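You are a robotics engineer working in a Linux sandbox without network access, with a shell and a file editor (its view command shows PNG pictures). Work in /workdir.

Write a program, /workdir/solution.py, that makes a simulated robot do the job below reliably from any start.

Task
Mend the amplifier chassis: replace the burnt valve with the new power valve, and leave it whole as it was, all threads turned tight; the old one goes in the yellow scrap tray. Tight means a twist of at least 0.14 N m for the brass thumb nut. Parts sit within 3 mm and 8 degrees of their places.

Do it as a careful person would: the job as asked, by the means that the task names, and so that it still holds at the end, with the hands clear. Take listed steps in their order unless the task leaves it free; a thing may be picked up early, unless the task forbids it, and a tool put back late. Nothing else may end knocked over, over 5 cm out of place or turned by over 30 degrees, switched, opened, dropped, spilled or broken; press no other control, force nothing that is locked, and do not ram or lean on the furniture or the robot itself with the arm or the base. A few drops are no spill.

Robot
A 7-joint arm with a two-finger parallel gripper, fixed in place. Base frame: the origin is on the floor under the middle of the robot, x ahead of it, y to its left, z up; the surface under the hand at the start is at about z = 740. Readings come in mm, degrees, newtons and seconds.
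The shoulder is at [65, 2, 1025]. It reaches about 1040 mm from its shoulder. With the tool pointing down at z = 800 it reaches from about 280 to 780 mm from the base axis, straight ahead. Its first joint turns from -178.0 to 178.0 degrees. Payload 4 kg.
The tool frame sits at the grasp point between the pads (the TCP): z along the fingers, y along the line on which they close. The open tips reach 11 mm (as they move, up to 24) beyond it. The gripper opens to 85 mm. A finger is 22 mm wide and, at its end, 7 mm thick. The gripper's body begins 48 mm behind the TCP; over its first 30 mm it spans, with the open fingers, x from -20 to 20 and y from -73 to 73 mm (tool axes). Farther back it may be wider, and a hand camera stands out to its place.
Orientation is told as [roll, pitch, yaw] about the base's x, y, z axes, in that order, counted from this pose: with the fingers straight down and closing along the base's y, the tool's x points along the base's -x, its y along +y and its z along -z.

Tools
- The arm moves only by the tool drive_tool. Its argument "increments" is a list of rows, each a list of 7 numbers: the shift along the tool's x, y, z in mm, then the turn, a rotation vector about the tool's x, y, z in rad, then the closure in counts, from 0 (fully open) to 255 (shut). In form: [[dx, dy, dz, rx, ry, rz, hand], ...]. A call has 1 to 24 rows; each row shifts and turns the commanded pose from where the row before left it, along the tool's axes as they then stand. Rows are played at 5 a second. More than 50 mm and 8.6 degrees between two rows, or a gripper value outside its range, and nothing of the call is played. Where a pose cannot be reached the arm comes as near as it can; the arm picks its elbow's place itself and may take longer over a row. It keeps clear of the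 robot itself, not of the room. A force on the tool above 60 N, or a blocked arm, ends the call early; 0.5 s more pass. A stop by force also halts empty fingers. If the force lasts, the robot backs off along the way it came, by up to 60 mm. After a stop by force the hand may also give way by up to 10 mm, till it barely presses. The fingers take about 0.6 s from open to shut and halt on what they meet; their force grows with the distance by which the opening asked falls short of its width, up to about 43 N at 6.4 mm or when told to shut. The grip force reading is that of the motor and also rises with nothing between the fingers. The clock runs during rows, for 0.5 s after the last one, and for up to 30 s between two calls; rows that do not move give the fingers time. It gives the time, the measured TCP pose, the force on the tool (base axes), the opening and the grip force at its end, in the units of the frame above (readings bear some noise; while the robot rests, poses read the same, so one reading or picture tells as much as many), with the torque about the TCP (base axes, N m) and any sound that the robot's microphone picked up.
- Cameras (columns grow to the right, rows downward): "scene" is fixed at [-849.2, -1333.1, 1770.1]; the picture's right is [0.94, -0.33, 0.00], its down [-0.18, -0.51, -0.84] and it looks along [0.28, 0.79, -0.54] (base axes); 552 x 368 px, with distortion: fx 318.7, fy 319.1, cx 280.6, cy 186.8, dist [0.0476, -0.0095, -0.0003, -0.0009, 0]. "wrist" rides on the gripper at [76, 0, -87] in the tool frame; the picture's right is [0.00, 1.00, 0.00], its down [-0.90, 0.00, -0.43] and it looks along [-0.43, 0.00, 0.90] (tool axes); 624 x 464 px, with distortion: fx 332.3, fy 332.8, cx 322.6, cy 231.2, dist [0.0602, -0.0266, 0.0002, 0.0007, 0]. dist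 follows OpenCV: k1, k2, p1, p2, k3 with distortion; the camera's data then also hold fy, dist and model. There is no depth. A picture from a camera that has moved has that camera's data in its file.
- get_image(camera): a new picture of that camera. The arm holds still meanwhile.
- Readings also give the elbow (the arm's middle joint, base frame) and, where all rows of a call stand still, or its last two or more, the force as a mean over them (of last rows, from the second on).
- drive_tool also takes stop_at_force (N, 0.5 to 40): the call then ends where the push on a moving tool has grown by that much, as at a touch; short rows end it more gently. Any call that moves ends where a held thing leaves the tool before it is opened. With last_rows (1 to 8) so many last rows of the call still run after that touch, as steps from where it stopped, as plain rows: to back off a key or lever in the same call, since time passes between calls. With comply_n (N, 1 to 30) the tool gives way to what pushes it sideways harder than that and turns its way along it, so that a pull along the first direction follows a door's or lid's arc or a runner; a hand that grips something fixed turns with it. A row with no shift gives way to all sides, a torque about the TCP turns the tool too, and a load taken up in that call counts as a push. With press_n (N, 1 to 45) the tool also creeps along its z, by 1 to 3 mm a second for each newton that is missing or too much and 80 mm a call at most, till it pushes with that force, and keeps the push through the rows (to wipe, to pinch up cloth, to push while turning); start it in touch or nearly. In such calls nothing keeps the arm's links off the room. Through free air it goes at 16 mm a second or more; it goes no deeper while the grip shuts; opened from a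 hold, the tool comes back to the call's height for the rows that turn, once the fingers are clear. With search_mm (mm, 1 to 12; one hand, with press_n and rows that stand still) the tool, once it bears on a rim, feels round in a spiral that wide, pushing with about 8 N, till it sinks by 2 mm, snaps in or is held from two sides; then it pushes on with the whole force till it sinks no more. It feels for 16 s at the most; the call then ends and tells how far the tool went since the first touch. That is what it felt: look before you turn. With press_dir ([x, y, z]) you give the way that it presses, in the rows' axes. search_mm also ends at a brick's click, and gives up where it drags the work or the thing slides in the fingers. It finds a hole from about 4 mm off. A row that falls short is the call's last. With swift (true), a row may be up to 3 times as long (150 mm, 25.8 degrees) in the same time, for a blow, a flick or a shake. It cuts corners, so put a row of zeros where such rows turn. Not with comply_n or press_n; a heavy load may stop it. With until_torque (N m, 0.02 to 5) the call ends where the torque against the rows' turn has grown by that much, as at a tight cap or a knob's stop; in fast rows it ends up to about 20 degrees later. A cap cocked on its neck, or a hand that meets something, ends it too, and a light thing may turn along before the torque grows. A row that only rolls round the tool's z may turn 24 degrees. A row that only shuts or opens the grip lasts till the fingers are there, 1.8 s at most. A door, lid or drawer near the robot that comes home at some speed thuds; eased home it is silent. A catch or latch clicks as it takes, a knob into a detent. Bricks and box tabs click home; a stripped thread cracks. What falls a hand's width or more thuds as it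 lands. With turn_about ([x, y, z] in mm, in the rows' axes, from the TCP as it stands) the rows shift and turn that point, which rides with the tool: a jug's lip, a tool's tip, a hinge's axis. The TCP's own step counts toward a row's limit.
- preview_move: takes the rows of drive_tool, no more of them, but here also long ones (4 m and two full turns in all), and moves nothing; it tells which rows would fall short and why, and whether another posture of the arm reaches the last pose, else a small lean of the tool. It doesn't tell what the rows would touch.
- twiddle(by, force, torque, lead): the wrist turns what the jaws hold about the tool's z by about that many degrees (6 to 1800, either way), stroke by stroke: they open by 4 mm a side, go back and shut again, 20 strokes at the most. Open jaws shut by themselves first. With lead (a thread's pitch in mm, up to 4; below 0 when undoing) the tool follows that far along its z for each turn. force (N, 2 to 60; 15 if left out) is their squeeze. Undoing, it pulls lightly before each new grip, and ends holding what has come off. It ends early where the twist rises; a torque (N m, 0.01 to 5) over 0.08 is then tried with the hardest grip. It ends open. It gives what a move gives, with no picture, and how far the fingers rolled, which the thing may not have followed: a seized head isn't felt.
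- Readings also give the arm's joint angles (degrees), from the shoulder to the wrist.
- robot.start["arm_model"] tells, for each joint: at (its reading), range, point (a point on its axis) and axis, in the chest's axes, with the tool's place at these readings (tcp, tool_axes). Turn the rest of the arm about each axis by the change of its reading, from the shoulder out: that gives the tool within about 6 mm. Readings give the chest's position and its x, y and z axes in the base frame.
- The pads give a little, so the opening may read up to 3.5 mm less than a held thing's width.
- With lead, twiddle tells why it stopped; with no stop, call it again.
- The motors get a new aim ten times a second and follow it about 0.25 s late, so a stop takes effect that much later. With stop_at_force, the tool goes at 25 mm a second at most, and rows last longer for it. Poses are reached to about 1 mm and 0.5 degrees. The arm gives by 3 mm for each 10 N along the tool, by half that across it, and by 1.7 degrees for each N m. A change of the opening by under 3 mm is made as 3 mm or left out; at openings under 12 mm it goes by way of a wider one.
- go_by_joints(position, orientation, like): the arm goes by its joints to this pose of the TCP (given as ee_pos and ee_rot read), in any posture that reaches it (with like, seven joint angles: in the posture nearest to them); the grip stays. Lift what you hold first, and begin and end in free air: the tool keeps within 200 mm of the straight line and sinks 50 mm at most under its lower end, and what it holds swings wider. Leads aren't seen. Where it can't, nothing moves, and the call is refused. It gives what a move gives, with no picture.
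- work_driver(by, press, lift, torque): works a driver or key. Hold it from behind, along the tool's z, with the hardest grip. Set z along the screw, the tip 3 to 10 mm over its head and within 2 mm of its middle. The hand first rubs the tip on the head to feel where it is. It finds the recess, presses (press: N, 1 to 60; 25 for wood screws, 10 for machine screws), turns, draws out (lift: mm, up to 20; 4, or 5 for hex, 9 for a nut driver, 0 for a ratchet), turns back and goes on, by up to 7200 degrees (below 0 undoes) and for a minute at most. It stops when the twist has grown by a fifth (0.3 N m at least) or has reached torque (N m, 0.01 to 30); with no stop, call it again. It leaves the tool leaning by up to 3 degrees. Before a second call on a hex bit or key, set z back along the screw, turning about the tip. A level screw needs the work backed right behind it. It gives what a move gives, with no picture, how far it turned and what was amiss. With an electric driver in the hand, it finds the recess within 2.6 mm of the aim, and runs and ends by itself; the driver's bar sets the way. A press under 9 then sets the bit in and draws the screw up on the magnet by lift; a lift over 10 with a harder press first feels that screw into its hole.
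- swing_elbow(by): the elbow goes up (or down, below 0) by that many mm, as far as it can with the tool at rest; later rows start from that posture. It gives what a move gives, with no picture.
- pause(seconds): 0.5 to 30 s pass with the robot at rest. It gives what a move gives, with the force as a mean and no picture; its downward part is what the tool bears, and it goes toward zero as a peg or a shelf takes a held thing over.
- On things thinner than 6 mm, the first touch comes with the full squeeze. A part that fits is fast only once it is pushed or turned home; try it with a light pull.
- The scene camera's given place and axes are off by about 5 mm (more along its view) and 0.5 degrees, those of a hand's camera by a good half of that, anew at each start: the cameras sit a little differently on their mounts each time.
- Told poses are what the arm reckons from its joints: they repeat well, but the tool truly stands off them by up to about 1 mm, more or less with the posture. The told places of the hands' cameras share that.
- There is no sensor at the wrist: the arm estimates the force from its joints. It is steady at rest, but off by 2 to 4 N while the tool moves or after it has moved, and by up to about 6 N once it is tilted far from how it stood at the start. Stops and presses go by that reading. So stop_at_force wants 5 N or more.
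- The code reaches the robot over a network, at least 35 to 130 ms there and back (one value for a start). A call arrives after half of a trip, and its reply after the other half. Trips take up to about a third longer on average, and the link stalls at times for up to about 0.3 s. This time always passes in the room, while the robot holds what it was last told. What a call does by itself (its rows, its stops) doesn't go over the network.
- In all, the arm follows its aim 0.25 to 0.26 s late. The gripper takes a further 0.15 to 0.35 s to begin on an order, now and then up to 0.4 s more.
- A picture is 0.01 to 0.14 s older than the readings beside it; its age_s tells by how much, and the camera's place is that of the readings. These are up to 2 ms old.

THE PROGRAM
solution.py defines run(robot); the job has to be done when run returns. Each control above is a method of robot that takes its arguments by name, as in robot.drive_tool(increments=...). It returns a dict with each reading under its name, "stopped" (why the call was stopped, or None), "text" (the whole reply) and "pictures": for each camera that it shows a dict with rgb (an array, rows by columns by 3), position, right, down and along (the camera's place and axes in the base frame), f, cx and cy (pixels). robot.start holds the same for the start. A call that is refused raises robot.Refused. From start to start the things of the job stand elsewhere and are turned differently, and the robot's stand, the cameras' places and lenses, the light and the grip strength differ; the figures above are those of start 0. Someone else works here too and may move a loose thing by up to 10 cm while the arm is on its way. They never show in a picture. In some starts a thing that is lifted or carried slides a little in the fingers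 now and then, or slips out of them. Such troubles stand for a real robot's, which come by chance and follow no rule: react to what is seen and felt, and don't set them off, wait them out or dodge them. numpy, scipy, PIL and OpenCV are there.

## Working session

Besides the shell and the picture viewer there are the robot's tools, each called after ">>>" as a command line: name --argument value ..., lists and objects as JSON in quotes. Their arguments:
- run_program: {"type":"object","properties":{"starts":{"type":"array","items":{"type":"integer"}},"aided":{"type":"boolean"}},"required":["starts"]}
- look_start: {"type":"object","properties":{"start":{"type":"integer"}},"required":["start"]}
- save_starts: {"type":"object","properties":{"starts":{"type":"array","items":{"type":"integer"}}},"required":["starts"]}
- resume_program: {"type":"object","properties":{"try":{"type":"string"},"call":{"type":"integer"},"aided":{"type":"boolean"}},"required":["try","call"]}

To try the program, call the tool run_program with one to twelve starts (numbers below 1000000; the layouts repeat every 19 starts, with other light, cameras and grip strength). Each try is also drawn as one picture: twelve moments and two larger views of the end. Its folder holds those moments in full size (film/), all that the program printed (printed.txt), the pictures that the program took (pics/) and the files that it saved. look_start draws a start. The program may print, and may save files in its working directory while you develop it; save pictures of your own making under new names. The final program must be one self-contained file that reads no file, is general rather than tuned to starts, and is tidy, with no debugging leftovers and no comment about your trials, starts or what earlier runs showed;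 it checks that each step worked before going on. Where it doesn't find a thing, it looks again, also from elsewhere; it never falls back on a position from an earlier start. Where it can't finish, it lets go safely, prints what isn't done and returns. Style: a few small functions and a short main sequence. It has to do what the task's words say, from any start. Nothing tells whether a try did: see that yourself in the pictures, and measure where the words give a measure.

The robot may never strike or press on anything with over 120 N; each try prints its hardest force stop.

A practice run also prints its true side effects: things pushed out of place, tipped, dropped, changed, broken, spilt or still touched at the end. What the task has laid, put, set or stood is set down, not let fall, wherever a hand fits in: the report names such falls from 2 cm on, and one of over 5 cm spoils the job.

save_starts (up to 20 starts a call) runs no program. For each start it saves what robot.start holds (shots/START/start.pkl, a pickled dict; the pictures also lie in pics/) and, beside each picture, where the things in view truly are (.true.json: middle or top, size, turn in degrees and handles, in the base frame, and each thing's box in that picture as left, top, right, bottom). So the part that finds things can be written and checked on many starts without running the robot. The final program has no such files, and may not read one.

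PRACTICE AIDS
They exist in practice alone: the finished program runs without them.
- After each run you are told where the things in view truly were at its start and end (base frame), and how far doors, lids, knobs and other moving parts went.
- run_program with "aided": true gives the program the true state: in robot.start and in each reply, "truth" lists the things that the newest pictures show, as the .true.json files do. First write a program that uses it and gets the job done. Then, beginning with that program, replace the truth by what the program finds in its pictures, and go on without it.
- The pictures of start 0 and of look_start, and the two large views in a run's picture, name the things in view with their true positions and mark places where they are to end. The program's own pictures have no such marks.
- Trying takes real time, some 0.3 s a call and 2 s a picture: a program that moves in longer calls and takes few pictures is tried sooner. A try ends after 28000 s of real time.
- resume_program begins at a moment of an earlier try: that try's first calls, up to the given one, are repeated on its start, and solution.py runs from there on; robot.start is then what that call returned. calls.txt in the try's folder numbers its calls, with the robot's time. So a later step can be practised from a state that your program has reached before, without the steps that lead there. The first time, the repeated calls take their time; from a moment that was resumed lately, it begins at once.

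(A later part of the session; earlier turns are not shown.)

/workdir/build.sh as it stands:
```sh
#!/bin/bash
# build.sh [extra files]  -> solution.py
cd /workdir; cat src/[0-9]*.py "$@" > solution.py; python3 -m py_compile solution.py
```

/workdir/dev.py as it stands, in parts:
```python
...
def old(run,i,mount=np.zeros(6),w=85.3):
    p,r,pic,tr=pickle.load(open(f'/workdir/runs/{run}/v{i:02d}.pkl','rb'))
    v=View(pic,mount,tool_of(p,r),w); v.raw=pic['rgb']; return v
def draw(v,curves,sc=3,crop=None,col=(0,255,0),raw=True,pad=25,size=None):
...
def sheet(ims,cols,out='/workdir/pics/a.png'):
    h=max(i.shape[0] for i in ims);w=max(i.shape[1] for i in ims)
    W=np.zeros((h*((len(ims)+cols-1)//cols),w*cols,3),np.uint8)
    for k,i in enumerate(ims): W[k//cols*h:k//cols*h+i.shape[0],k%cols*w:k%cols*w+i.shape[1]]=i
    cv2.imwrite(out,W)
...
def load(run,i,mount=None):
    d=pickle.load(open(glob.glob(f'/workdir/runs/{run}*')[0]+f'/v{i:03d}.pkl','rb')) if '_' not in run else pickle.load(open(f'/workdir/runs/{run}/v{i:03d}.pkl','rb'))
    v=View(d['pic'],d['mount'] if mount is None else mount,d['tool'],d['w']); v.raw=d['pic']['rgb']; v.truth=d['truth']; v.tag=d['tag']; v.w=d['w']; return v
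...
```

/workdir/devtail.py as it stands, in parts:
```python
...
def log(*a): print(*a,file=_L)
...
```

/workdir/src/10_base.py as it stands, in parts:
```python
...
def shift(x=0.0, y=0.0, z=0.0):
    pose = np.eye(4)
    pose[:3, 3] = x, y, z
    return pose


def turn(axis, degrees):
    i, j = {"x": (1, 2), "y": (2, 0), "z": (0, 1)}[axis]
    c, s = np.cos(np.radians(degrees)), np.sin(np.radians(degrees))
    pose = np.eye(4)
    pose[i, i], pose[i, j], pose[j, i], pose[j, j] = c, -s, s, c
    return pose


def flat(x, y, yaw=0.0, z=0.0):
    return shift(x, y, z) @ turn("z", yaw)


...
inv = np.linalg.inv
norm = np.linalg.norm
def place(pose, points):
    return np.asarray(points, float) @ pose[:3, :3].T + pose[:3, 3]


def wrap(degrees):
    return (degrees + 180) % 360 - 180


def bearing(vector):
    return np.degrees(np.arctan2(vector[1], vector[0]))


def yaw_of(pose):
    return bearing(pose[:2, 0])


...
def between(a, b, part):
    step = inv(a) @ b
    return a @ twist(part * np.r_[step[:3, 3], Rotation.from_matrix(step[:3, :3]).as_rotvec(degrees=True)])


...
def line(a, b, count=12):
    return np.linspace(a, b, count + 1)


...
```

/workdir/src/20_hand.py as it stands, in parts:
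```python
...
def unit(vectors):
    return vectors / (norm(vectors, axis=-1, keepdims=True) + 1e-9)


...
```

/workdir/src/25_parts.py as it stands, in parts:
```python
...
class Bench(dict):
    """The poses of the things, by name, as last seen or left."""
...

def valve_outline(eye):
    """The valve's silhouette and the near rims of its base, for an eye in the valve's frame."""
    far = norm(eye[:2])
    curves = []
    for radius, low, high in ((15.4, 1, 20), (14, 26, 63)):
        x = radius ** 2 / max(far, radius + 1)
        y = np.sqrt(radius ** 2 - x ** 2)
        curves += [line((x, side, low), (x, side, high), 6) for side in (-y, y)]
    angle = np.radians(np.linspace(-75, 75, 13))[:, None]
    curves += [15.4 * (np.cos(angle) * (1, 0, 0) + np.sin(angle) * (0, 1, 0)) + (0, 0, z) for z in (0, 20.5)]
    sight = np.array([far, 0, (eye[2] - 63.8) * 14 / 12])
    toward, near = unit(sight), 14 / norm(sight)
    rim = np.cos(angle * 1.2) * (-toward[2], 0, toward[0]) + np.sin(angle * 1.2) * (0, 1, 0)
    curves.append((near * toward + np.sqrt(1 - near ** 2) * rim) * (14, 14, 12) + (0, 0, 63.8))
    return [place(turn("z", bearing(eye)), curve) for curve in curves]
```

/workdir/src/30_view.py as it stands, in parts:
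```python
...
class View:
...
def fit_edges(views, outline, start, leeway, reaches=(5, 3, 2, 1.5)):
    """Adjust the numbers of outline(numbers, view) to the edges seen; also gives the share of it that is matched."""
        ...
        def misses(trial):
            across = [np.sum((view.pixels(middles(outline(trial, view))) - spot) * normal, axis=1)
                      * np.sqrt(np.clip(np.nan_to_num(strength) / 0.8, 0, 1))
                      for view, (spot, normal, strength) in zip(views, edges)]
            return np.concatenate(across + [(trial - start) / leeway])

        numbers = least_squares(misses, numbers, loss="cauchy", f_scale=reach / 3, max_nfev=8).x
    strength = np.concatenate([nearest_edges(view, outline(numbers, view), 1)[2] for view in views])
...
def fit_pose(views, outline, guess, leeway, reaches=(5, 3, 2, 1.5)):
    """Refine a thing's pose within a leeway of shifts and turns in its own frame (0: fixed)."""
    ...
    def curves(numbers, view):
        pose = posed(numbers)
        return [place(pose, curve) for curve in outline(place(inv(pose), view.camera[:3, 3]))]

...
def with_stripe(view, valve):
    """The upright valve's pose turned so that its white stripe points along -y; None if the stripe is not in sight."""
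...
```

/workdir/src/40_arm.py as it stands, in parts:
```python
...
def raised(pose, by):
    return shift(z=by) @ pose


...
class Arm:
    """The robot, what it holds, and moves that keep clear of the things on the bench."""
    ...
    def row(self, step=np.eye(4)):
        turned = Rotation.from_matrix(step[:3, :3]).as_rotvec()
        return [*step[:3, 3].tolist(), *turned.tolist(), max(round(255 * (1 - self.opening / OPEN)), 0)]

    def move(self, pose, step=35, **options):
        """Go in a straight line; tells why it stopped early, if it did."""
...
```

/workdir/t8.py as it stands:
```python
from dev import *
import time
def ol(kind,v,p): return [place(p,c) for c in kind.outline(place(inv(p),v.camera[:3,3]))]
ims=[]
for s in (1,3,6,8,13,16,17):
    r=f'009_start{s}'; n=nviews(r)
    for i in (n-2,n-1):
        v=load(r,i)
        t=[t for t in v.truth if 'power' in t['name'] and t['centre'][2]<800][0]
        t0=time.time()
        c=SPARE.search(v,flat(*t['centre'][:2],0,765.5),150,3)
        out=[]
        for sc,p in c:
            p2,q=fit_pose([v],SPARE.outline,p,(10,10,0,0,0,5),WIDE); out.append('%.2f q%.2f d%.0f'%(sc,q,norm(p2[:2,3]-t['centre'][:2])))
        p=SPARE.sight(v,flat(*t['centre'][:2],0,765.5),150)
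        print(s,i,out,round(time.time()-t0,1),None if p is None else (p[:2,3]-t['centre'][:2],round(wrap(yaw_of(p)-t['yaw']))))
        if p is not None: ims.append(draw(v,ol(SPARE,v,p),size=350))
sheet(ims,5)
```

```bash
cd /workdir; cut -c1-330 runs/010_start0/log.txt | sed 's/q \[[^]]*\]//'
```

```text
  [look 0] 
511.5 -415.3 967.1 yaw -89.5 z-axis [-0.02  0.    1.  ] 0.9069767441860465
      TRUE power valve [424.0, -57.0, 841.0] -125.0 0
      TRUE power valve [510.0, -415.0, 998.0] -90.0 0
    t594 by_joints<swing<travel [391.0, -101.0, 1003.1] [0.0, -14.1, -45.8] F [0.6, -0.1, -1.6] Tz -0.13 w 27.2  
    t595 move<travel [390.7, -100.2, 905.9] [0.0, -14.1, -45.3] F [1.7, -0.1, -0.5] Tz -0.06 w 27.2  
  [look 1] 
socket 391.6 -102.8 810.0 yaw -124.8 z-axis [0. 0. 1.] 392.3 -102.5 810.0 yaw -124.8 z-axis [0. 0. 1.]
392.4 -102.3 846.0 yaw -119.9 z-axis [ 0.1  -0.08  0.99] 392.3 -101.9 850.0 yaw -124.5 z-axis [-0. -0.  1.] 0.9069767441860465
      TRUE power valve [424.0, -57.0, 841.0] -125.0 0
      TRUE power valve [391.0, -101.0, 879.0] -121.0 1
TEST 0 0 0 0
    t596 move<settle [384.1, -95.8, 885.4] [0.8, -21.6, -50.3] F [-0.4, -1.3, -2.7] Tz 0.06 w 27.2  
    t597 move<settle [384.4, -95.0, 886.9] [1.3, -21.4, -50.5] F [0.1, -1.1, -0.8] Tz -0.05 w 27.2  
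    t598 move<settle [384.2, -95.0, 885.3] [0.7, -21.6, -50.8] F [0.2, -0.2, -0.2] Tz -0.07 w 27.2  
    t600 move [384.4, -95.5, 876.3] [0.7, -21.9, -50.1] F [0.4, 0.0, 0.3] Tz -0.04 w 27.2  stopped in row 8: the force on the tool changed by as much as was asked; the commanded pose now lies on the row's line, as far along as the tool got
  touch 0.6 0.4 7.3 yaw 0.3 z-axis [-0.01 -0.01  1.  ]
    t602 press [384.4, -95.7, 872.7] [0.9, -22.0, -50.0] F [-4.5, -3.2, 23.7] Tz 0.33 w 27.2  
  end 0.6 0.7 3.7 yaw 0.5 z-axis [-0.   -0.01  1.  ]
  [look 2] 
      TRUE power valve [424.0, -57.0, 840.0] -125.0 0
      TRUE power valve [388.0, -99.0, 847.0] -126.0 7
    t604 move [383.9, -95.3, 887.9] [1.1, -21.3, -50.6] F [-0.9, 0.2, -2.2] Tz -0.14 w 27.2  
  [look 3] 
  inhand change -0.5 0.5 0.4 yaw -0.7 z-axis [ 0.01 -0.05  1.  ] 0.8409090909090909
TEST 1.5 0 0 0
    t605 move<settle [386.9, -98.1, 886.2] [-0.9, -19.0, -49.0] F [0.8, -1.5, -0.4] Tz -0.18 w 27.2  
    t606 move<settle [384.9, -97.4, 885.7] [-0.4, -18.8, -49.7] F [0.0, -0.5, -1.2] Tz -0.05 w 27.2  
    t607 move<settle [386.5, -98.0, 885.9] [-0.8, -19.0, -48.9] F [-0.2, 0.6, -2.2] Tz -0.12 w 27.2  
    t608 move [385.4, -97.4, 880.6] [-0.9, -19.0, -49.0] F [0.7, -1.1, 0.6] Tz -0.03 w 27.2  stopped in row 6: the force on the tool changed by as much as was asked; the commanded pose now lies on the row's line, as far along as the tool got
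  touch 1.7 -0.5 11.5 yaw 0.2 z-axis [-0.01 -0.    1.  ]
    t611 press [387.0, -96.6, 877.6] [-0.3, -19.2, -49.2] F [-3.9, -0.8, 24.3] Tz -0.02 w 27.2  
  end -0.4 0.7 8.6 yaw 0.2 z-axis [ 0.   -0.01  1.  ]
  [look 4] 
      TRUE power valve [424.0, -57.0, 840.0] -125.0 0
      TRUE power valve [389.0, -100.0, 852.0] -125.0 4
    t613 move [386.4, -97.0, 891.1] [-0.5, -18.9, -49.2] F [0.3, -0.4, -2.0] Tz -0.27 w 27.2  
  [look 5] 
  inhand change 0.2 0.1 0.1 yaw -0.1 z-axis [0.01 0.   1.  ] 0.8372093023255814
TEST 0 -1.5 0 0
    t614 move<settle [385.4, -96.0, 885.3] [-1.0, -19.2, -49.1] F [0.6, 0.3, -1.7] Tz -0.07 w 27.2  
    t614 move<settle [385.7, -94.8, 886.7] [-1.0, -19.2, -49.1] F [0.1, -1.8, -2.0] Tz 0.0 w 27.2  
    t615 move<settle [385.6, -94.8, 886.5] [-1.0, -19.1, -49.1] F [0.1, -1.8, -2.0] Tz -0.01 w 27.2  
    t617 move [385.4, -94.7, 880.9] [-1.0, -19.1, -49.0] F [0.3, 0.3, 1.9] Tz -0.2 w 27.2  stopped in row 6: the force on the tool changed by as much as was asked; the commanded pose now lies on the row's line, as far along as the tool got
  touch -0.1 -1.9 11.9 yaw 0.0 z-axis [-0.  0.  1.]
    t619 press [385.8, -94.4, 879.9] [-0.5, -19.2, -49.3] F [-5.0, -0.4, 23.4] Tz -0.04 w 27.2  
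  end -1.0 -1.5 10.9 yaw -0.1 z-axis [ 0.01 -0.    1.  ]
  [look 6] 
      TRUE power valve [424.0, -57.0, 840.0] -125.0 0
      TRUE power valve [388.0, -97.0, 854.0] -125.0 4
    t622 move [386.1, -95.2, 894.9] [-0.4, -19.0, -49.3] F [-1.0, 0.1, -1.4] Tz -0.04 w 27.2  
  [look 7] 
  inhand change -0.3 -0.3 -0.0 yaw 0.2 z-axis [-0. -0.  1.] 0.8837209302325582
TEST 0 2.5 0 0
    t622 move<settle [388.6, -97.3, 885.7] [-1.0, -19.2, -49.1] F [0.0, 1.0, -0.8] Tz -0.02 w 27.2  
    t623 move<settle [389.1, -98.8, 885.8] [-0.9, -19.2, -49.1] F [0.0, 0.5, -0.6] Tz -0.02 w 27.2  
    t624 move<settle [389.1, -97.7, 886.8] [-0.8, -18.5, -49.7] F [0.1, -0.2, -1.7] Tz -0.06 w 27.2  
    t626 move [388.3, -97.7, 875.4] [-0.6, -18.8, -49.1] F [-1.2, -0.4, 0.9] Tz 0.02 w 27.2  stopped in row 9: the force on the tool changed by as much as was asked; the commanded pose now lies on the row's line, as far along as the tool got
  touch -0.0 1.7 6.4 yaw 0.3 z-axis [0. 0. 1.]
    t629 press [388.6, -97.5, 866.8] [-0.7, -18.9, -49.0] F [-5.1, -1.3, 19.0] Tz 0.21 w 27.2  
  end -0.3 1.9 -2.2 yaw 0.4 z-axis [0. 0. 1.]
  [look 8] 
      TRUE power valve [424.0, -57.0, 840.0] -125.0 0
      TRUE power valve [391.0, -100.0, 841.0] -125.0 4
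    t631 move [389.7, -98.0, 884.3] [-0.5, -19.3, -49.4] F [1.0, -1.3, -1.2] Tz -0.18 w 27.2  
  [look 9] 
  inhand change 0.0 -0.3 0.3 yaw -0.2 z-axis [ 0. -0.  1.] 0.7441860465116279
TEST 0 0 6 0
    t632 move<settle [386.4, -97.0, 885.8] [-0.9, -18.8, -43.1] F [1.3, -0.2, -0.7] Tz -0.11 w 27.2  
    t634 move [387.3, -97.0, 878.6] [-0.9, -18.9, -43.0] F [1.8, -1.9, 0.4] Tz 0.01 w 27.2  stopped in row 7: the force on the tool changed by as much as was asked; the commanded pose now lies on the row's line, as far along as the tool got
  touch -0.5 0.4 9.9 yaw 6.1 z-axis [-0. -0.  1.]
    t636 press [387.3, -97.0, 877.6] [-0.9, -19.1, -43.1] F [-2.0, -1.3, 24.9] Tz 0.01 w 27.2  
  end -0.4 0.6 8.9 yaw 6.0 z-axis [-0.   -0.01  1.  ]
  [look 10] 
      TRUE power valve [424.0, -57.0, 840.0] -125.0 0
      TRUE power valve [390.0, -100.0, 852.0] -119.0 4
    t639 move [387.0, -97.6, 891.4] [-1.0, -18.7, -43.1] F [-1.2, 0.5, -2.3] Tz -0.11 w 27.2  
  [look 11] 
  inhand change -0.4 0.3 0.0 yaw 0.4 z-axis [ 0. -0.  1.] 0.7954545454545454
TEST 0 0 -12 0
    t640 move<settle [388.8, -95.5, 885.6] [-1.2, -18.7, -61.0] F [0.8, 1.0, -0.4] Tz -0.08 w 27.2  
    t641 move<settle [387.6, -96.5, 885.5] [-1.1, -18.7, -61.4] F [-0.3, 0.1, -0.5] Tz -0.05 w 27.2  
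    t642 move<settle [388.2, -95.0, 886.1] [-0.8, -19.1, -61.6] F [0.5, -0.3, -0.6] Tz 0.03 w 27.2  
    t644 move [389.2, -96.5, 878.5] [-0.8, -18.7, -61.6] F [0.7, -0.5, 1.2] Tz 0.01 w 27.2  stopped in row 8: the force on the tool changed by as much as was asked; the commanded pose now lies on the row's line, as far along as the tool got
  touch -0.2 1.0 9.8 yaw -12.1 z-axis [0. 0. 1.]
    t646 press [389.3, -96.2, 877.4] [-0.8, -19.0, -61.6] F [-3.8, -0.4, 24.7] Tz 0.02 w 27.2  
  end -0.4 1.2 8.8 yaw -12.1 z-axis [ 0. -0.  1.]
  [look 12] 
      TRUE power valve [424.0, -56.0, 840.0] -125.0 0
      TRUE power valve [391.0, -99.0, 852.0] -138.0 3
    t648 move [389.6, -96.0, 891.0] [-0.7, -18.8, -61.6] F [-0.1, -1.0, -1.0] Tz -0.1 w 27.2  
  [look 13] 
  inhand change 0.2 -0.4 -0.3 yaw 0.8 z-axis [-0.01  0.05  1.  ] 0.8636363636363636
TEST 0 0 22 0
    t650 move<settle [382.1, -98.9, 886.1] [0.3, -21.3, -28.5] F [0.1, -0.9, -2.1] Tz -0.09 w 27.2  
    t650 move<settle [382.5, -98.8, 886.1] [0.3, -21.3, -28.7] F [0.3, -0.7, -2.1] Tz -0.08 w 27.2  
    t651 move<settle [383.6, -98.6, 885.6] [0.8, -20.7, -28.9] F [0.6, -0.8, -2.0] Tz 0.01 w 27.2  
    t653 move [382.2, -98.8, 883.8] [0.1, -21.1, -28.9] F [-0.2, 1.9, 0.3] Tz -0.01 w 27.2  stopped in row 5: the force on the tool changed by as much as was asked; the commanded pose now lies on the row's line, as far along as the tool got
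  touch 0.7 -0.5 15.1 yaw 21.7 z-axis [-0.01  0.    1.  ]
    t655 press [382.9, -98.6, 882.0] [-1.0, -22.1, -28.8] F [-7.7, 5.8, 24.8] Tz -0.38 w 27.2  
  end 1.1 1.0 13.5 yaw 21.3 z-axis [-0.02 -0.02  1.  ]
  [look 14] 
      TRUE power valve [424.0, -56.0, 840.0] -125.0 0
      TRUE power valve [387.0, -102.0, 856.0] -105.0 6
    t657 move [383.6, -98.8, 892.9] [0.5, -21.0, -28.8] F [0.2, 0.3, -2.7] Tz -0.19 w 27.2  
  [look 15] 
  inhand change 0.5 -0.1 -0.0 yaw 0.0 z-axis [-0.02 -0.01  1.  ] 0.8409090909090909
TEST 2.5 0 0 4
    t659 move<settle [384.0, -98.1, 885.6] [1.3, -20.7, -51.2] F [0.8, 0.1, -0.3] Tz -0.03 w 27.2  
    t659 move<settle [383.0, -98.9, 886.3] [1.1, -20.3, -50.5] F [1.7, 0.2, -1.1] Tz -0.07 w 27.2  
    t660 move<settle [383.6, -98.3, 885.6] [1.3, -20.7, -51.1] F [0.5, -0.1, -1.5] Tz -0.01 w 27.2  
    t678 press [384.5, -95.0, 872.7] [0.3, -22.0, -48.6] F [-1.9, -11.4, 6.2] Tz -0.5 w 27.2  the tool went since the first touch: [-0.4, 2.6, -3.4]
  end 0.1 -0.0 4.2 yaw 2.1 z-axis [-0.02 -0.02  1.  ]
  [look 16] 
      TRUE power valve [423.0, -56.0, 840.0] -125.0 0
      TRUE power valve [388.0, -99.0, 847.0] -124.0 7
    t680 move [385.4, -88.1, 893.3] [1.4, -21.0, -47.7] F [-0.3, -0.1, -1.0] Tz -0.12 w 27.2  
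  [look 17] 
  inhand change -0.2 1.0 -0.3 yaw -0.8 z-axis [ 0.03 -0.    1.  ] 0.7272727272727273
TEST 0 -3 4 4
    t681 move<settle [383.1, -93.5, 885.9] [-0.9, -21.0, -45.4] F [0.3, 0.3, -1.7] Tz 0.0 w 27.2  
    t682 move<settle [382.1, -93.2, 885.7] [-0.8, -21.0, -45.5] F [0.3, 0.5, -1.9] Tz 0.03 w 27.2  
    t683 move<settle [382.1, -94.0, 886.7] [-0.3, -20.8, -45.6] F [0.7, 0.1, -1.4] Tz -0.01 w 27.2  
    t689 press [385.0, -95.0, 875.7] [0.0, -21.5, -46.8] F [1.8, 0.9, 1.0] Tz -0.22 w 27.2  the tool went since the first touch: [2.7, -1.1, -4.6] | stopped in row 8: it sank and bears again, or is held from two sides; the commanded pose is now the measured one
  end -0.6 0.9 6.8 yaw 3.0 z-axis [ 0.01 -0.01  1.  ]
  [look 18] 
      TRUE power valve [423.0, -56.0, 841.0] -125.0 0
      TRUE power valve [388.0, -99.0, 850.0] -122.0 6
    t691 move [385.6, -95.2, 899.3] [0.0, -21.4, -46.6] F [-0.3, -0.6, -3.2] Tz -0.03 w 27.2  
  [look 19] 
  inhand change -0.4 -0.1 -0.3 yaw 1.0 z-axis [ 0. -0.  1.] 0.8636363636363636
    t692 move<settle [384.8, -94.5, 885.7] [-0.7, -21.2, -50.2] F [0.0, -1.0, -0.6] Tz -0.06 w 27.2  
    t693 move<settle [386.1, -94.6, 886.8] [-1.0, -20.7, -50.6] F [0.6, -0.3, -0.6] Tz -0.1 w 27.2  
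    t694 move<settle [384.8, -95.8, 886.4] [-1.0, -20.7, -50.6] F [0.4, -0.2, -0.8] Tz -0.11 w 27.2  
    t706 press [384.6, -90.5, 872.2] [-2.4, -24.7, -48.9] F [1.7, -0.5, 3.3] Tz -0.15 w 27.2  the tool went since the first touch: [-1.4, 4.6, -3.6] | stopped in row 8: it sank and bears again, or is held from two sides; the commanded pose is now the measured one
  end -0.8 0.3 3.8 yaw 0.9 z-axis [-0.04 -0.06  1.  ]
    t708 grip<release [384.5, -90.4, 871.4] [-2.4, -24.7, -48.9] F [0.9, -0.1, -1.4] Tz -0.08 w 36.8  
    t709 move<release [371.6, -70.6, 922.0] [-2.3, -24.7, -48.9] F [0.7, -0.9, -1.8] Tz -0.01 w 36.8  
  [look 20] 
      TRUE power valve [423.0, -56.0, 841.0] -125.0 0
      TRUE power valve [389.0, -97.0, 848.0] -125.0 8
```

```bash
cd /workdir && cat > t13.py <<'EOF'
from dev import *
r='010_start0'
v0=load(r,0); H=inv(v0.tool)@flat(511.2,-415.6,-90,967.3); print(H)
ims=[]
for i in (0,1,3,9):
    v=load(r,i); p=v.tool@H
    ims.append(draw(v,[place(p,c) for c in valve_outline(place(inv(p),v.camera[:3,3]))],size=950,pad=40))
sheet(ims,4)
EOF
python3 t13.py
```

```text
[[-0.17 -0.95 -0.26 11.47]
 [-0.98  0.18 -0.   -0.38]
 [ 0.05  0.25 -0.97 54.59]
 [ 0.    0.    0.    1.  ]]
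```

View /workdir/pics/a.png

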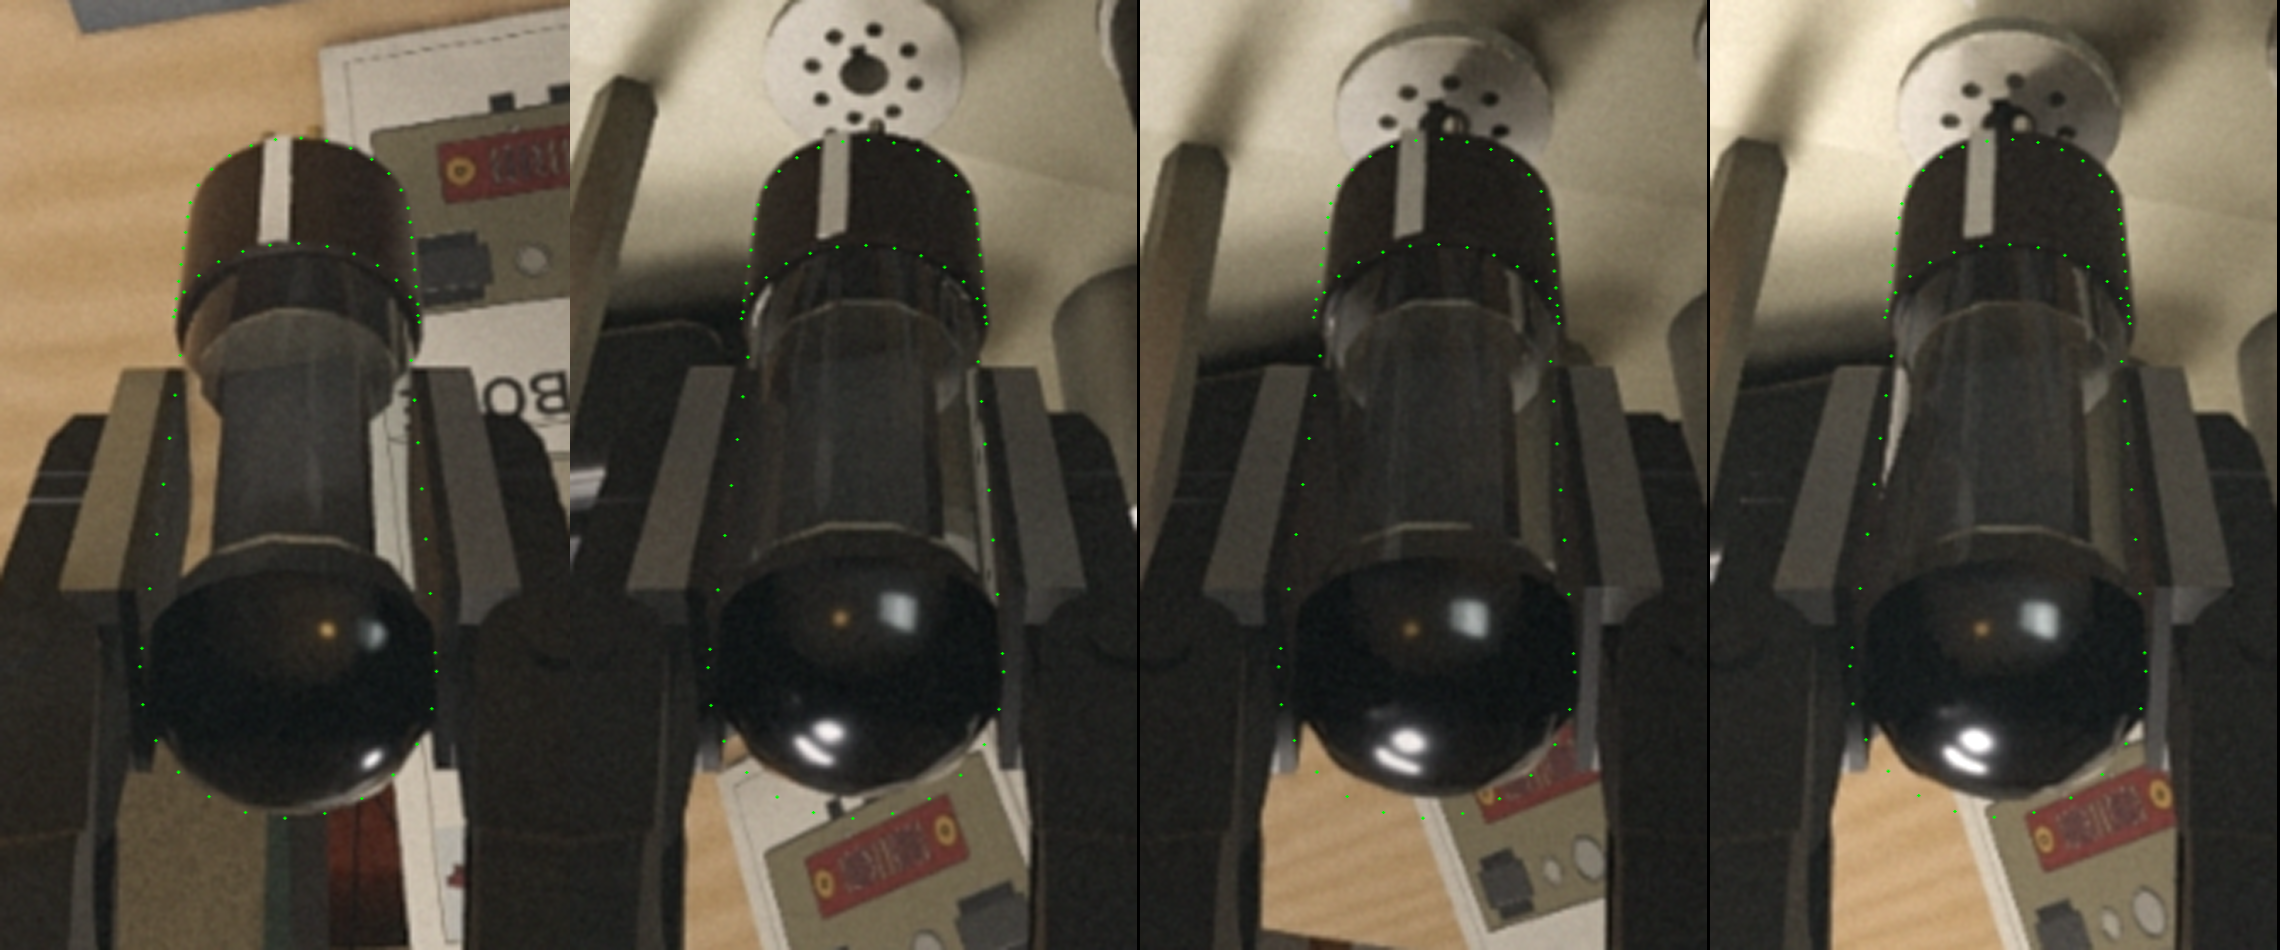

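```bash
cd /workdir && cat > t14.py <<'EOF'
from dev import *
m=np.load('m0.npy')[:6]
def outline(eye,P):
    rb,z0,z1,rd,zd,hd,r1,zm1,r2,zm2=P
    far=norm(eye[:2]); curves=[]
    x=rb**2/far; y=np.sqrt(rb**2-x**2)
    curves+=[line((x,s,2),(x,s,19),6) for s in (-y,y)]
    a=np.radians(np.linspace(-75,75,13))[:,None]
    arc=lambda r,z,k=1:r*(np.cos(a*k)*(1,0,0)+np.sin(a*k)*(0,1,0))+(0,0,z)
    curves+=[arc(rb,z0),arc(rb,z1),arc(r1,zm1,.6),arc(r2,zm2,.6)]
    sight=np.array([far,0,(eye[2]-zd)*rd/hd]); toward,near=unit(sight),rd/norm(sight)
    rim=np.cos(a*1.2)*(-toward[2],0,toward[0])+np.sin(a*1.2)*(0,1,0)
    curves.append((near*toward+np.sqrt(1-near**2)*rim)*(rd,rd,hd)+(0,0,zd))
    return [place(turn('z',bearing(eye)),c) for c in curves]
if __name__=='__main__':
    vs=[old('007_start0',i,m,w) for i,w in ((10,50),(11,50),(12,28))]
    P=np.array([15.4,0,20.5,13.6,63.8,12,12.5,27.5,12.5,57])
    ims=[]
    pose=flat(511.2,-415.6,0,766.7)
    for v in vs:
        v.raw=np.clip(np.float32(v.raw)**.6*10,0,255)
        ims.append(draw(v,[place(pose,c) for c in outline(place(inv(pose),v.camera[:3,3]),P)],size=1000,pad=15))
    sheet(ims,3)
EOF
python3 t14.py
```

```text
(no output)
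```

View /workdir/pics/a.png

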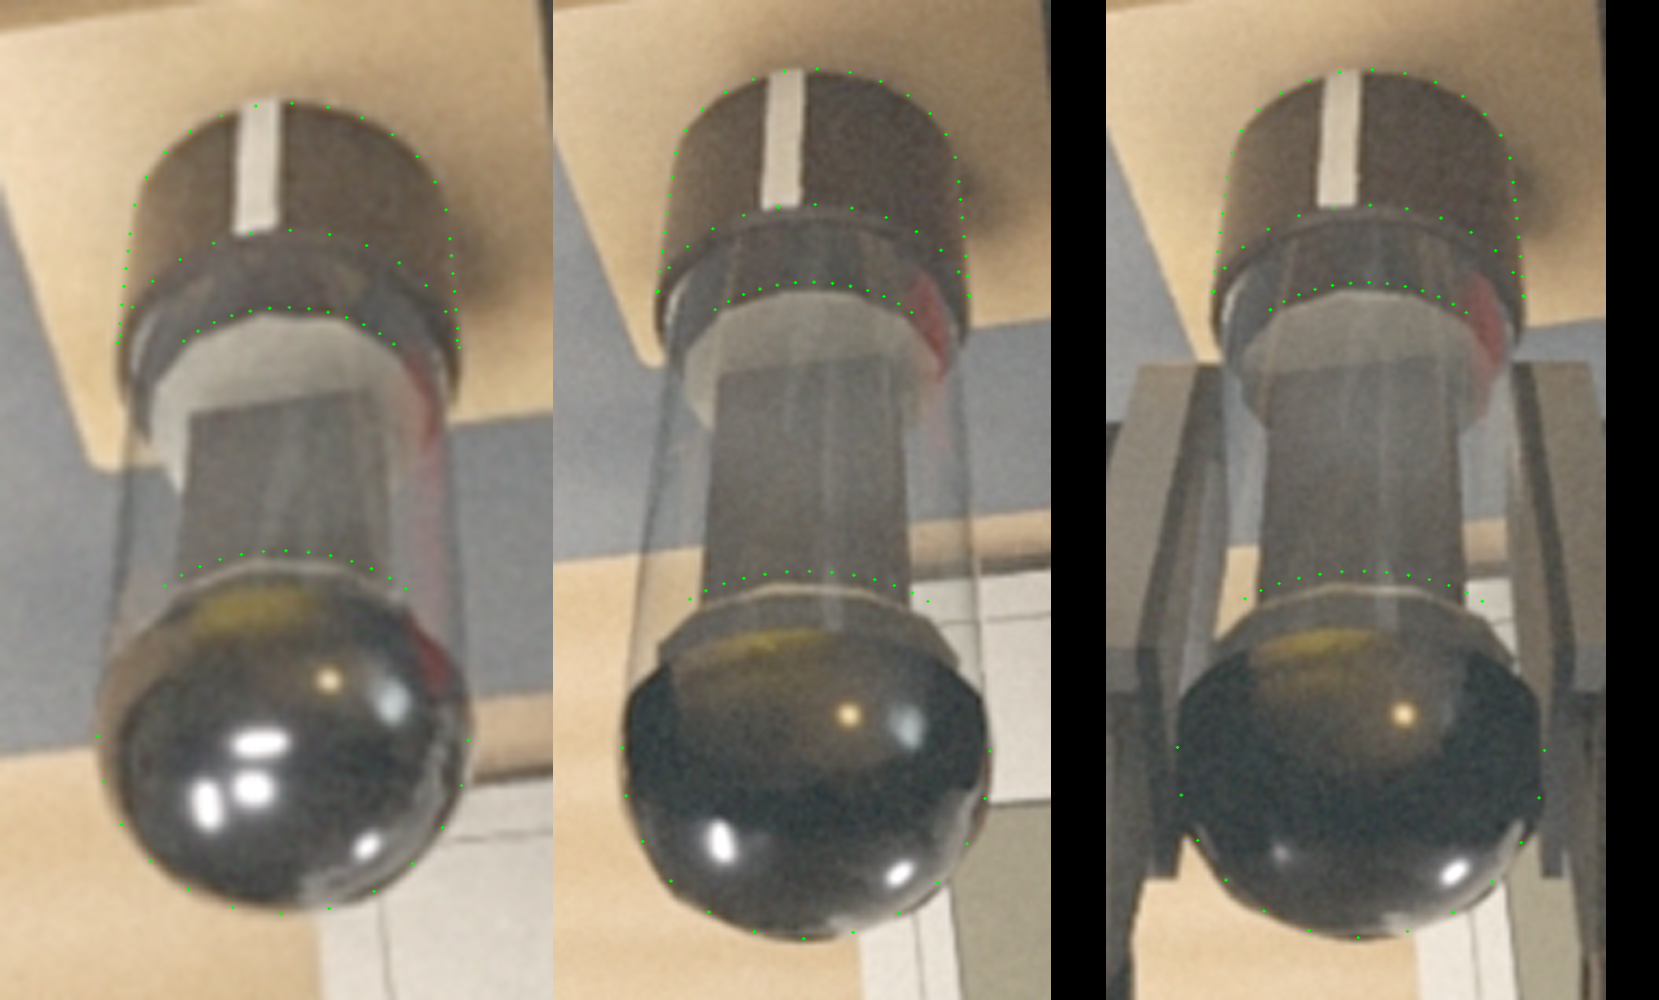

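```bash
cd /workdir && python3 - <<'EOF'
s=open('src/30_view.py').read()
s=s.replace('''            return np.concatenate(across + [(trial - start) / leeway])

        numbers = least_squares(misses, numbers, loss="cauchy", f_scale=reach / 3, max_nfev=8).x''','''            return np.r_[reach / 2 * np.arctan(np.concatenate(across) * 2 / reach), (trial - start) / leeway]

        numbers = least_squares(misses, numbers, max_nfev=8).x''')
open('src/30_view.py','w').write(s)
EOF
cat > t15.py <<'EOF'
from t14 import *
vs=[old('007_start0',i,m,w) for i,w in ((10,50),(11,50),(12,28),(13,28))]
T12=vs[2].tool
for v in vs: v.k=0
vs[3].k=1
P0=np.array([15.4,0,20.5,13.6,63.8,12,12.3,28,12.3,58])
def ol(x,v):
    pose=flat(511.2+x[10],-415.6+x[11],0,766.7)
    if v.k: pose=v.tool@inv(T12)@pose
    return [place(pose,c) for c in outline(place(inv(pose),v.camera[:3,3]),x[:10])]
x,q=fit_edges(vs,ol,np.r_[P0,0,0],np.r_[.3,.3,1,.5,1,1,.3,1,.3,1,1,1],(3,2,1.5,1.5)); print(x,q)
P=x[:10]
r='010_start0'
v0=load(r,0); H=inv(v0.tool)@flat(511.2,-415.6,-90,967.3)
for lee in ((3,1,3,2,2,0),(5,5,5,10,10,0)):
  print(lee)
  for i in range(20):
    v=load(r,i); p=v.tool@H
    p2,q=fit_pose([v],lambda e:outline(e,P),p,lee,(12,8,5,3,2,1.5)); p3=with_stripe(v,p2)
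    t=[t for t in v.truth if 'power' in t['name']][-1]
    h=inv(v.tool)@p2
    print(i,'%.2f'%q,h[:3,3],'tilt in hand %.1f %.1f'%(np.degrees(np.arctan2(-h[0,2],-h[2,2])),np.degrees(h[1,2])),'world tilt %.1f'%np.degrees(np.arccos(p2[2,2])),t['tilt'],place(p2,(0,0,31))-t['centre'],'yaw err %.1f'%wrap(yaw_of(p3)-t['yaw']))
EOF
python3 t15.py
```

```text
[15.27  0.16 20.25 13.7  64.19 11.93 12.27 28.45 12.34 57.99 -0.1  -0.09] 0.8964285714285715
(3, 1, 3, 2, 2, 0)
0 0.91 [11.95 -0.08 55.21] tilt in hand 16.1 -0.1 world tilt 1.1 0 [ 1.56 -0.33 -0.43] yaw err 0.3
1 0.81 [12.43 -0.18 56.36] tilt in hand 16.1 0.0 world tilt 2.0 1 [ 1.5  -1.27  0.19] yaw err 0.4
2 0.84 [12.1   0.39 56.83] tilt in hand 15.4 -0.6 world tilt 6.8 7 [ 0.97 -1.35 -0.73] yaw err 0.8
3 0.79 [12.    0.35 56.62] tilt in hand 15.0 -0.6 world tilt 6.5 6 [ 1.13 -0.57 -0.4 ] yaw err 0.2
4 0.85 [12.35  0.17 56.53] tilt in hand 16.7 -0.2 world tilt 2.5 4 [ 1.61 -0.88 -0.88] yaw err 0.3
5 0.75 [11.97  0.15 57.02] tilt in hand 16.3 -0.9 world tilt 2.7 4 [ 0.72 -1.7  -0.75] yaw err 0.1
6 0.81 [12.41  0.26 55.98] tilt in hand 16.7 -0.2 world tilt 2.5 4 [ 1.23 -1.47 -0.08] yaw err 0.0
7 0.81 [12.32  0.28 56.64] tilt in hand 15.7 -0.7 world tilt 3.3 4 [ 1.17 -1.18 -0.72] yaw err 0.2
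8 0.78 [13.27  0.29 56.43] tilt in hand 17.5 -0.5 world tilt 1.4 4 [ 0.64 -1.47 -0.89] yaw err 0.5
9 0.81 [12.38  0.22 56.83] tilt in hand 16.6 -0.8 world tilt 2.7 4 [ 1.01 -1.58 -0.46] yaw err 0.0
10 0.79 [12.96  0.4  55.88] tilt in hand 16.8 -0.1 world tilt 2.4 4 [ 0.76 -0.35 -0.47] yaw err 0.3
11 0.87 [12.54  0.48 55.78] tilt in hand 16.5 0.3 world tilt 2.5 3 [ 1.63 -0.76  0.52] yaw err 0.4
12 0.82 [12.89  0.18 56.04] tilt in hand 17.2 -0.0 world tilt 1.9 3 [ 0.56 -1.78 -0.8 ] yaw err 0.9
13 0.87 [12.64  0.24 55.68] tilt in hand 15.5 0.1 world tilt 3.4 3 [ 0.56 -0.68  0.17] yaw err 0.8
14 0.91 [12.02 -0.17 57.3 ] tilt in hand 16.2 -0.3 world tilt 5.9 6 [ 1.85 -0.78 -0.77] yaw err 0.4
15 0.82 [12.28 -0.1  57.63] tilt in hand 17.7 -0.5 world tilt 3.4 5 [ 2.06 -1.47 -1.36] yaw err 0.3
16 0.82 [12.3   0.48 56.96] tilt in hand 16.7 -0.9 world tilt 5.4 7 [ 1.28 -1.23 -0.86] yaw err 0.6
17 0.87 [11.92  0.38 56.71] tilt in hand 16.2 -0.8 world tilt 5.3 6 [ 1.28 -1.56 -1.03] yaw err 0.7
18 0.87 [11.96  0.43 56.76] tilt in hand 15.6 -0.7 world tilt 6.0 6 [ 1.46 -0.69 -0.66] yaw err 0.2
19 0.84 [12.24  0.48 56.95] tilt in hand 16.4 -0.7 world tilt 5.0 6 [ 1.25 -1.01 -1.31] yaw err 0.4
(5, 5, 5, 10, 10, 0)
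0 0.88 [11.31 -0.08 56.37] tilt in hand 15.9 -0.6 world tilt 1.0 0 [ 2.29 -0.71 -1.38] yaw err 0.2
1 0.81 [12.6  -0.2  56.39] tilt in hand 16.3 -0.0 world tilt 2.2 1 [ 1.44 -1.26  0.12] yaw err 0.2
2 0.85 [12.1   0.46 56.99] tilt in hand 15.7 -0.8 world tilt 6.6 7 [ 1.04 -1.55 -0.87] yaw err 0.9
3 0.84 [11.95  0.38 56.71] tilt in hand 15.1 -0.7 world tilt 6.5 6 [ 1.16 -0.68 -0.46] yaw err 0.3
4 0.81 [12.5   0.15 56.58] tilt in hand 17.0 -0.1 world tilt 2.2 4 [ 1.61 -0.87 -0.97] yaw err 0.2
5 0.76 [11.88  0.12 57.28] tilt in hand 16.5 -0.9 world tilt 2.4 4 [ 0.9  -1.94 -0.96] yaw err 0.1
6 0.82 [12.68  0.28 56.01] tilt in hand 17.0 -0.1 world tilt 2.2 4 [ 1.22 -1.4  -0.19] yaw err 0.1
7 0.78 [12.4   0.28 56.97] tilt in hand 16.5 -0.7 world tilt 2.5 4 [ 1.45 -1.55 -1.03] yaw err 0.2
8 0.79 [13.57  0.25 56.16] tilt in hand 17.7 -0.3 world tilt 1.3 4 [ 0.52 -1.2  -0.73] yaw err 0.4
9 0.79 [13.01  0.15 56.57] tilt in hand 17.4 -0.2 world tilt 2.0 4 [ 1.04 -1.21 -0.41] yaw err -0.0
10 0.76 [13.35  0.35 55.92] tilt in hand 17.4 -0.0 world tilt 1.9 4 [ 0.71 -0.29 -0.63] yaw err 0.1
11 0.75 [12.94  0.54 56.94] tilt in hand 18.1 -0.3 world tilt 0.9 3 [ 2.05 -1.55 -0.69] yaw err 0.3
12 0.81 [13.39  0.19 55.73] tilt in hand 17.4 0.0 world tilt 1.7 3 [ 0.36 -1.36 -0.66] yaw err 0.8
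13 0.88 [12.84  0.29 55.72] tilt in hand 16.0 0.1 world tilt 2.9 3 [ 0.65 -0.77  0.08] yaw err 0.9
14 0.91 [12.1  -0.15 57.33] tilt in hand 16.4 -0.3 world tilt 5.8 6 [ 1.87 -0.79 -0.82] yaw err 0.4
15 0.72 [13.55  0.01 57.26] tilt in hand 18.9 -0.4 world tilt 2.3 5 [ 1.51 -1.01 -1.44] yaw err 0.4
16 0.82 [12.36  0.49 57.  ] tilt in hand 16.9 -0.9 world tilt 5.2 7 [ 1.32 -1.27 -0.91] yaw err 0.6
17 0.85 [11.93  0.4  56.88] tilt in hand 16.4 -0.8 world tilt 5.1 6 [ 1.4  -1.69 -1.17] yaw err 0.8
18 0.88 [12.06  0.48 57.06] tilt in hand 16.3 -1.0 world tilt 5.3 6 [ 1.67 -1.08 -0.93] yaw err 0.3
19 0.85 [12.34  0.5  57.  ] tilt in hand 16.6 -0.8 world tilt 4.9 6 [ 1.27 -1.01 -1.38] yaw err 0.5
```

```bash
cd /workdir && python3 - <<'EOF'
s=open('src/25_parts.py').read()
a=s.index('def valve_outline')
s=s[:a]+'''def valve_outline(eye):
    """Sides and rims of the base, the two mica discs and the dome's silhouette, for an eye in the valve's frame."""
    far = norm(eye[:2])
    x = 15.3 ** 2 / max(far, 16)
    curves = [line((x, y, 2), (x, y, 19), 6) for y in np.sqrt(15.3 ** 2 - x ** 2) * np.array([-1, 1])]
    angle = np.linspace(-1, 1, 13)[:, None]
    curves += [radius * (np.cos(angle * span) * (1, 0, 0) + np.sin(angle * span) * (0, 1, 0)) + (0, 0, z)
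               for radius, z, span in ((15.3, 0.1, 1.3), (15.3, 20.3, 1.3), (12.3, 28.5, 0.8), (12.3, 58, 0.8))]
    sight = np.array([far, 0, (eye[2] - 64.2) * 13.7 / 11.9])
    toward, near = unit(sight), 13.7 / norm(sight)
    rim = np.cos(angle * 1.57) * (-toward[2], 0, toward[0]) + np.sin(angle * 1.57) * (0, 1, 0)
    curves.append((near * toward + np.sqrt(1 - near ** 2) * rim) * (13.7, 13.7, 11.9) + (0, 0, 64.2))
    return [place(turn("z", bearing(eye)), curve) for curve in curves]
'''
open('src/25_parts.py','w').write(s)
EOF
python3 t8.py | cut -c1-150
cat > x3.py <<'EOF'
def run(robot):
    bench=Bench(); arm=Arm(robot,bench); arm.opening=0
    rng=np.random.default_rng(0)
    arm.move(raised(arm.pose,-50))
    cmd=arm.pose
    def go(step,n=1,still=0):
        nonlocal cmd
        rows=[arm.row(between(np.eye(4),step,1/n))]*n+[arm.row()]*still
        p0=arm.pose
        arm.state=robot.drive_tool(increments=rows); cmd=cmd@step
        d=inv(cmd)@arm.pose
        log('asked',step[:3,3],'moved',(inv(p0)@arm.pose)[:3,3],'err vs cmd',d[:3,3],Rotation.from_matrix(d[:3,:3]).as_rotvec(degrees=True))
    for k in range(3): go(np.eye(4))
    log('10 mm')
    for d in ((10,0,0),(0,10,0),(0,0,10)):
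        go(shift(*d)); go(np.eye(4)); go(np.eye(4),still=5)
    log('small')
    for d in ((.5,0,0),(.5,0,0),(-.5,0,0),(-.5,0,0),(-1,0,0),(0,1,0),(0,-1,0),(0,.3,0),(0,0,1),(0,0,-1),(2,0,0),(-2,0,0)):
        go(shift(*d))
    log('slow')
    for d in ((0,0,10),(0,0,-10),(0,0,10),(0,0,-10)):
        go(shift(*d),5,2)
    for k in range(2):
        arm.state=robot.pause(seconds=2); log((inv(cmd)@arm.pose)[:3,3])
EOF
./build.sh devtail.py x3.py
```

```text
1 3 ['0.68 q0.79 d4', '0.33 q0.50 d15', '0.27 q0.32 d17'] 1.9 (array([-1.58,  3.91]), 83)
1 4 ['0.77 q0.50 d11', '0.41 q0.56 d4', '0.24 q0.35 d27'] 1.8 (array([-3.67,  2.29]), 93)
3 9 ['0.63 q0.88 d3', '0.45 q0.39 d33', '0.41 q0.39 d114'] 1.8 (array([2.58, 2.14]), -61)
3 10 ['0.69 q0.71 d2', '0.33 q0.50 d6', '0.31 q0.36 d139'] 1.8 (array([ 1.18, -1.83]), -66)
6 3 ['0.47 q0.85 d1', '0.28 q0.58 d13', '0.24 q0.49 d25'] 1.7 (array([1.21, 0.76]), 87)
6 4 ['0.45 q0.56 d7', '0.29 q0.31 d10', '0.25 q0.28 d155'] 1.8 (array([6.39, 2.63]), 98)
8 3 ['0.68 q0.79 d3', '0.33 q0.28 d22', '0.30 q0.19 d43'] 1.9 (array([ 0.38, -2.77]), -83)
8 4 ['0.70 q0.69 d2', '0.48 q0.44 d137', '0.46 q0.67 d13'] 1.8 (array([2.39, 0.15]), -89)
13 7 ['0.63 q0.92 d4', '0.38 q0.57 d10', '0.30 q0.44 d30'] 1.8 (array([ 0.86, -3.91]), -82)
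13 8 ['0.79 q0.74 d4', '0.51 q0.42 d4', '0.34 q0.24 d28'] 1.9 (array([ 2.71, -3.42]), -81)
16 3 ['0.68 q0.78 d0', '0.36 q0.40 d17', '0.26 q0.39 d52'] 1.8 (array([ 0.09, -0.22]), -83)
16 4 ['0.78 q0.67 d1', '0.34 q0.18 d21', '0.34 q0.24 d10'] 1.8 (array([-0.76, -1.18]), -83)
17 3 ['0.59 q0.79 d2', '0.29 q0.38 d17', '0.22 q0.31 d17'] 2.0 (array([-0.61, -1.61]), -80)
17 4 ['0.69 q0.78 d1', '0.35 q0.36 d22', '0.23 q0.31 d18'] 2.3 (array([ 0.39, -1.35]), -79)
```

>>> resume_program --try "007_start0" --call 131

```text
start 0: the program ran to its end; ended at 614 s after 31 calls; force stops 0; side effects: va valve1 is still touched; picture: runs/011_start0/film.png
truly, at the start (base frame, mm): amplifier chassis middle [426.0, -92.0, 829.0], turned -125.0 degrees; red valve guard middle [408.0, -80.0, 885.0], turned -125.0 degrees; power valve middle [424.0, -57.0, 841.0], turned -125.0 degrees; power valve middle [510.0, -415.0, 798.0], turned -90.0 degrees; brass thumb nut middle [447.0, -22.0, 900.0], turned -125.0 degrees; brass thumb nut middle [368.0, -137.0, 900.0], turned -125.0 degrees; burnt valve middle [392.0, -103.0, 841.0], turned -125.0 degrees; yellow scrap tray inside top [375.0, -432.0, 754.0], turned -90.0 degrees; amplifier board middle [450.0, -210.0, 753.0], turned -90.0 degrees
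truly, at the end (base frame, mm): amplifier chassis middle [426.0, -93.0, 829.0], turned -125.0 degrees; red valve guard middle [530.0, -271.0, 759.0], turned -100.0 degrees; power valve middle [424.0, -57.0, 841.0], turned -125.0 degrees; power valve middle [506.0, -403.0, 936.0], turned -90.0 degrees; burnt valve middle [381.0, -428.0, 769.0], turned 137.0 degrees; yellow scrap tray inside top [375.0, -432.0, 754.0], turned -90.0 degrees; yellow scrap tray middle [375.0, -432.0, 762.0], turned -90.0 degrees; amplifier board middle [450.0, -210.0, 753.0], turned -90.0 degrees; amplifier leaflet middle [714.0, -222.0, 873.0], turned -90.0 degrees
```

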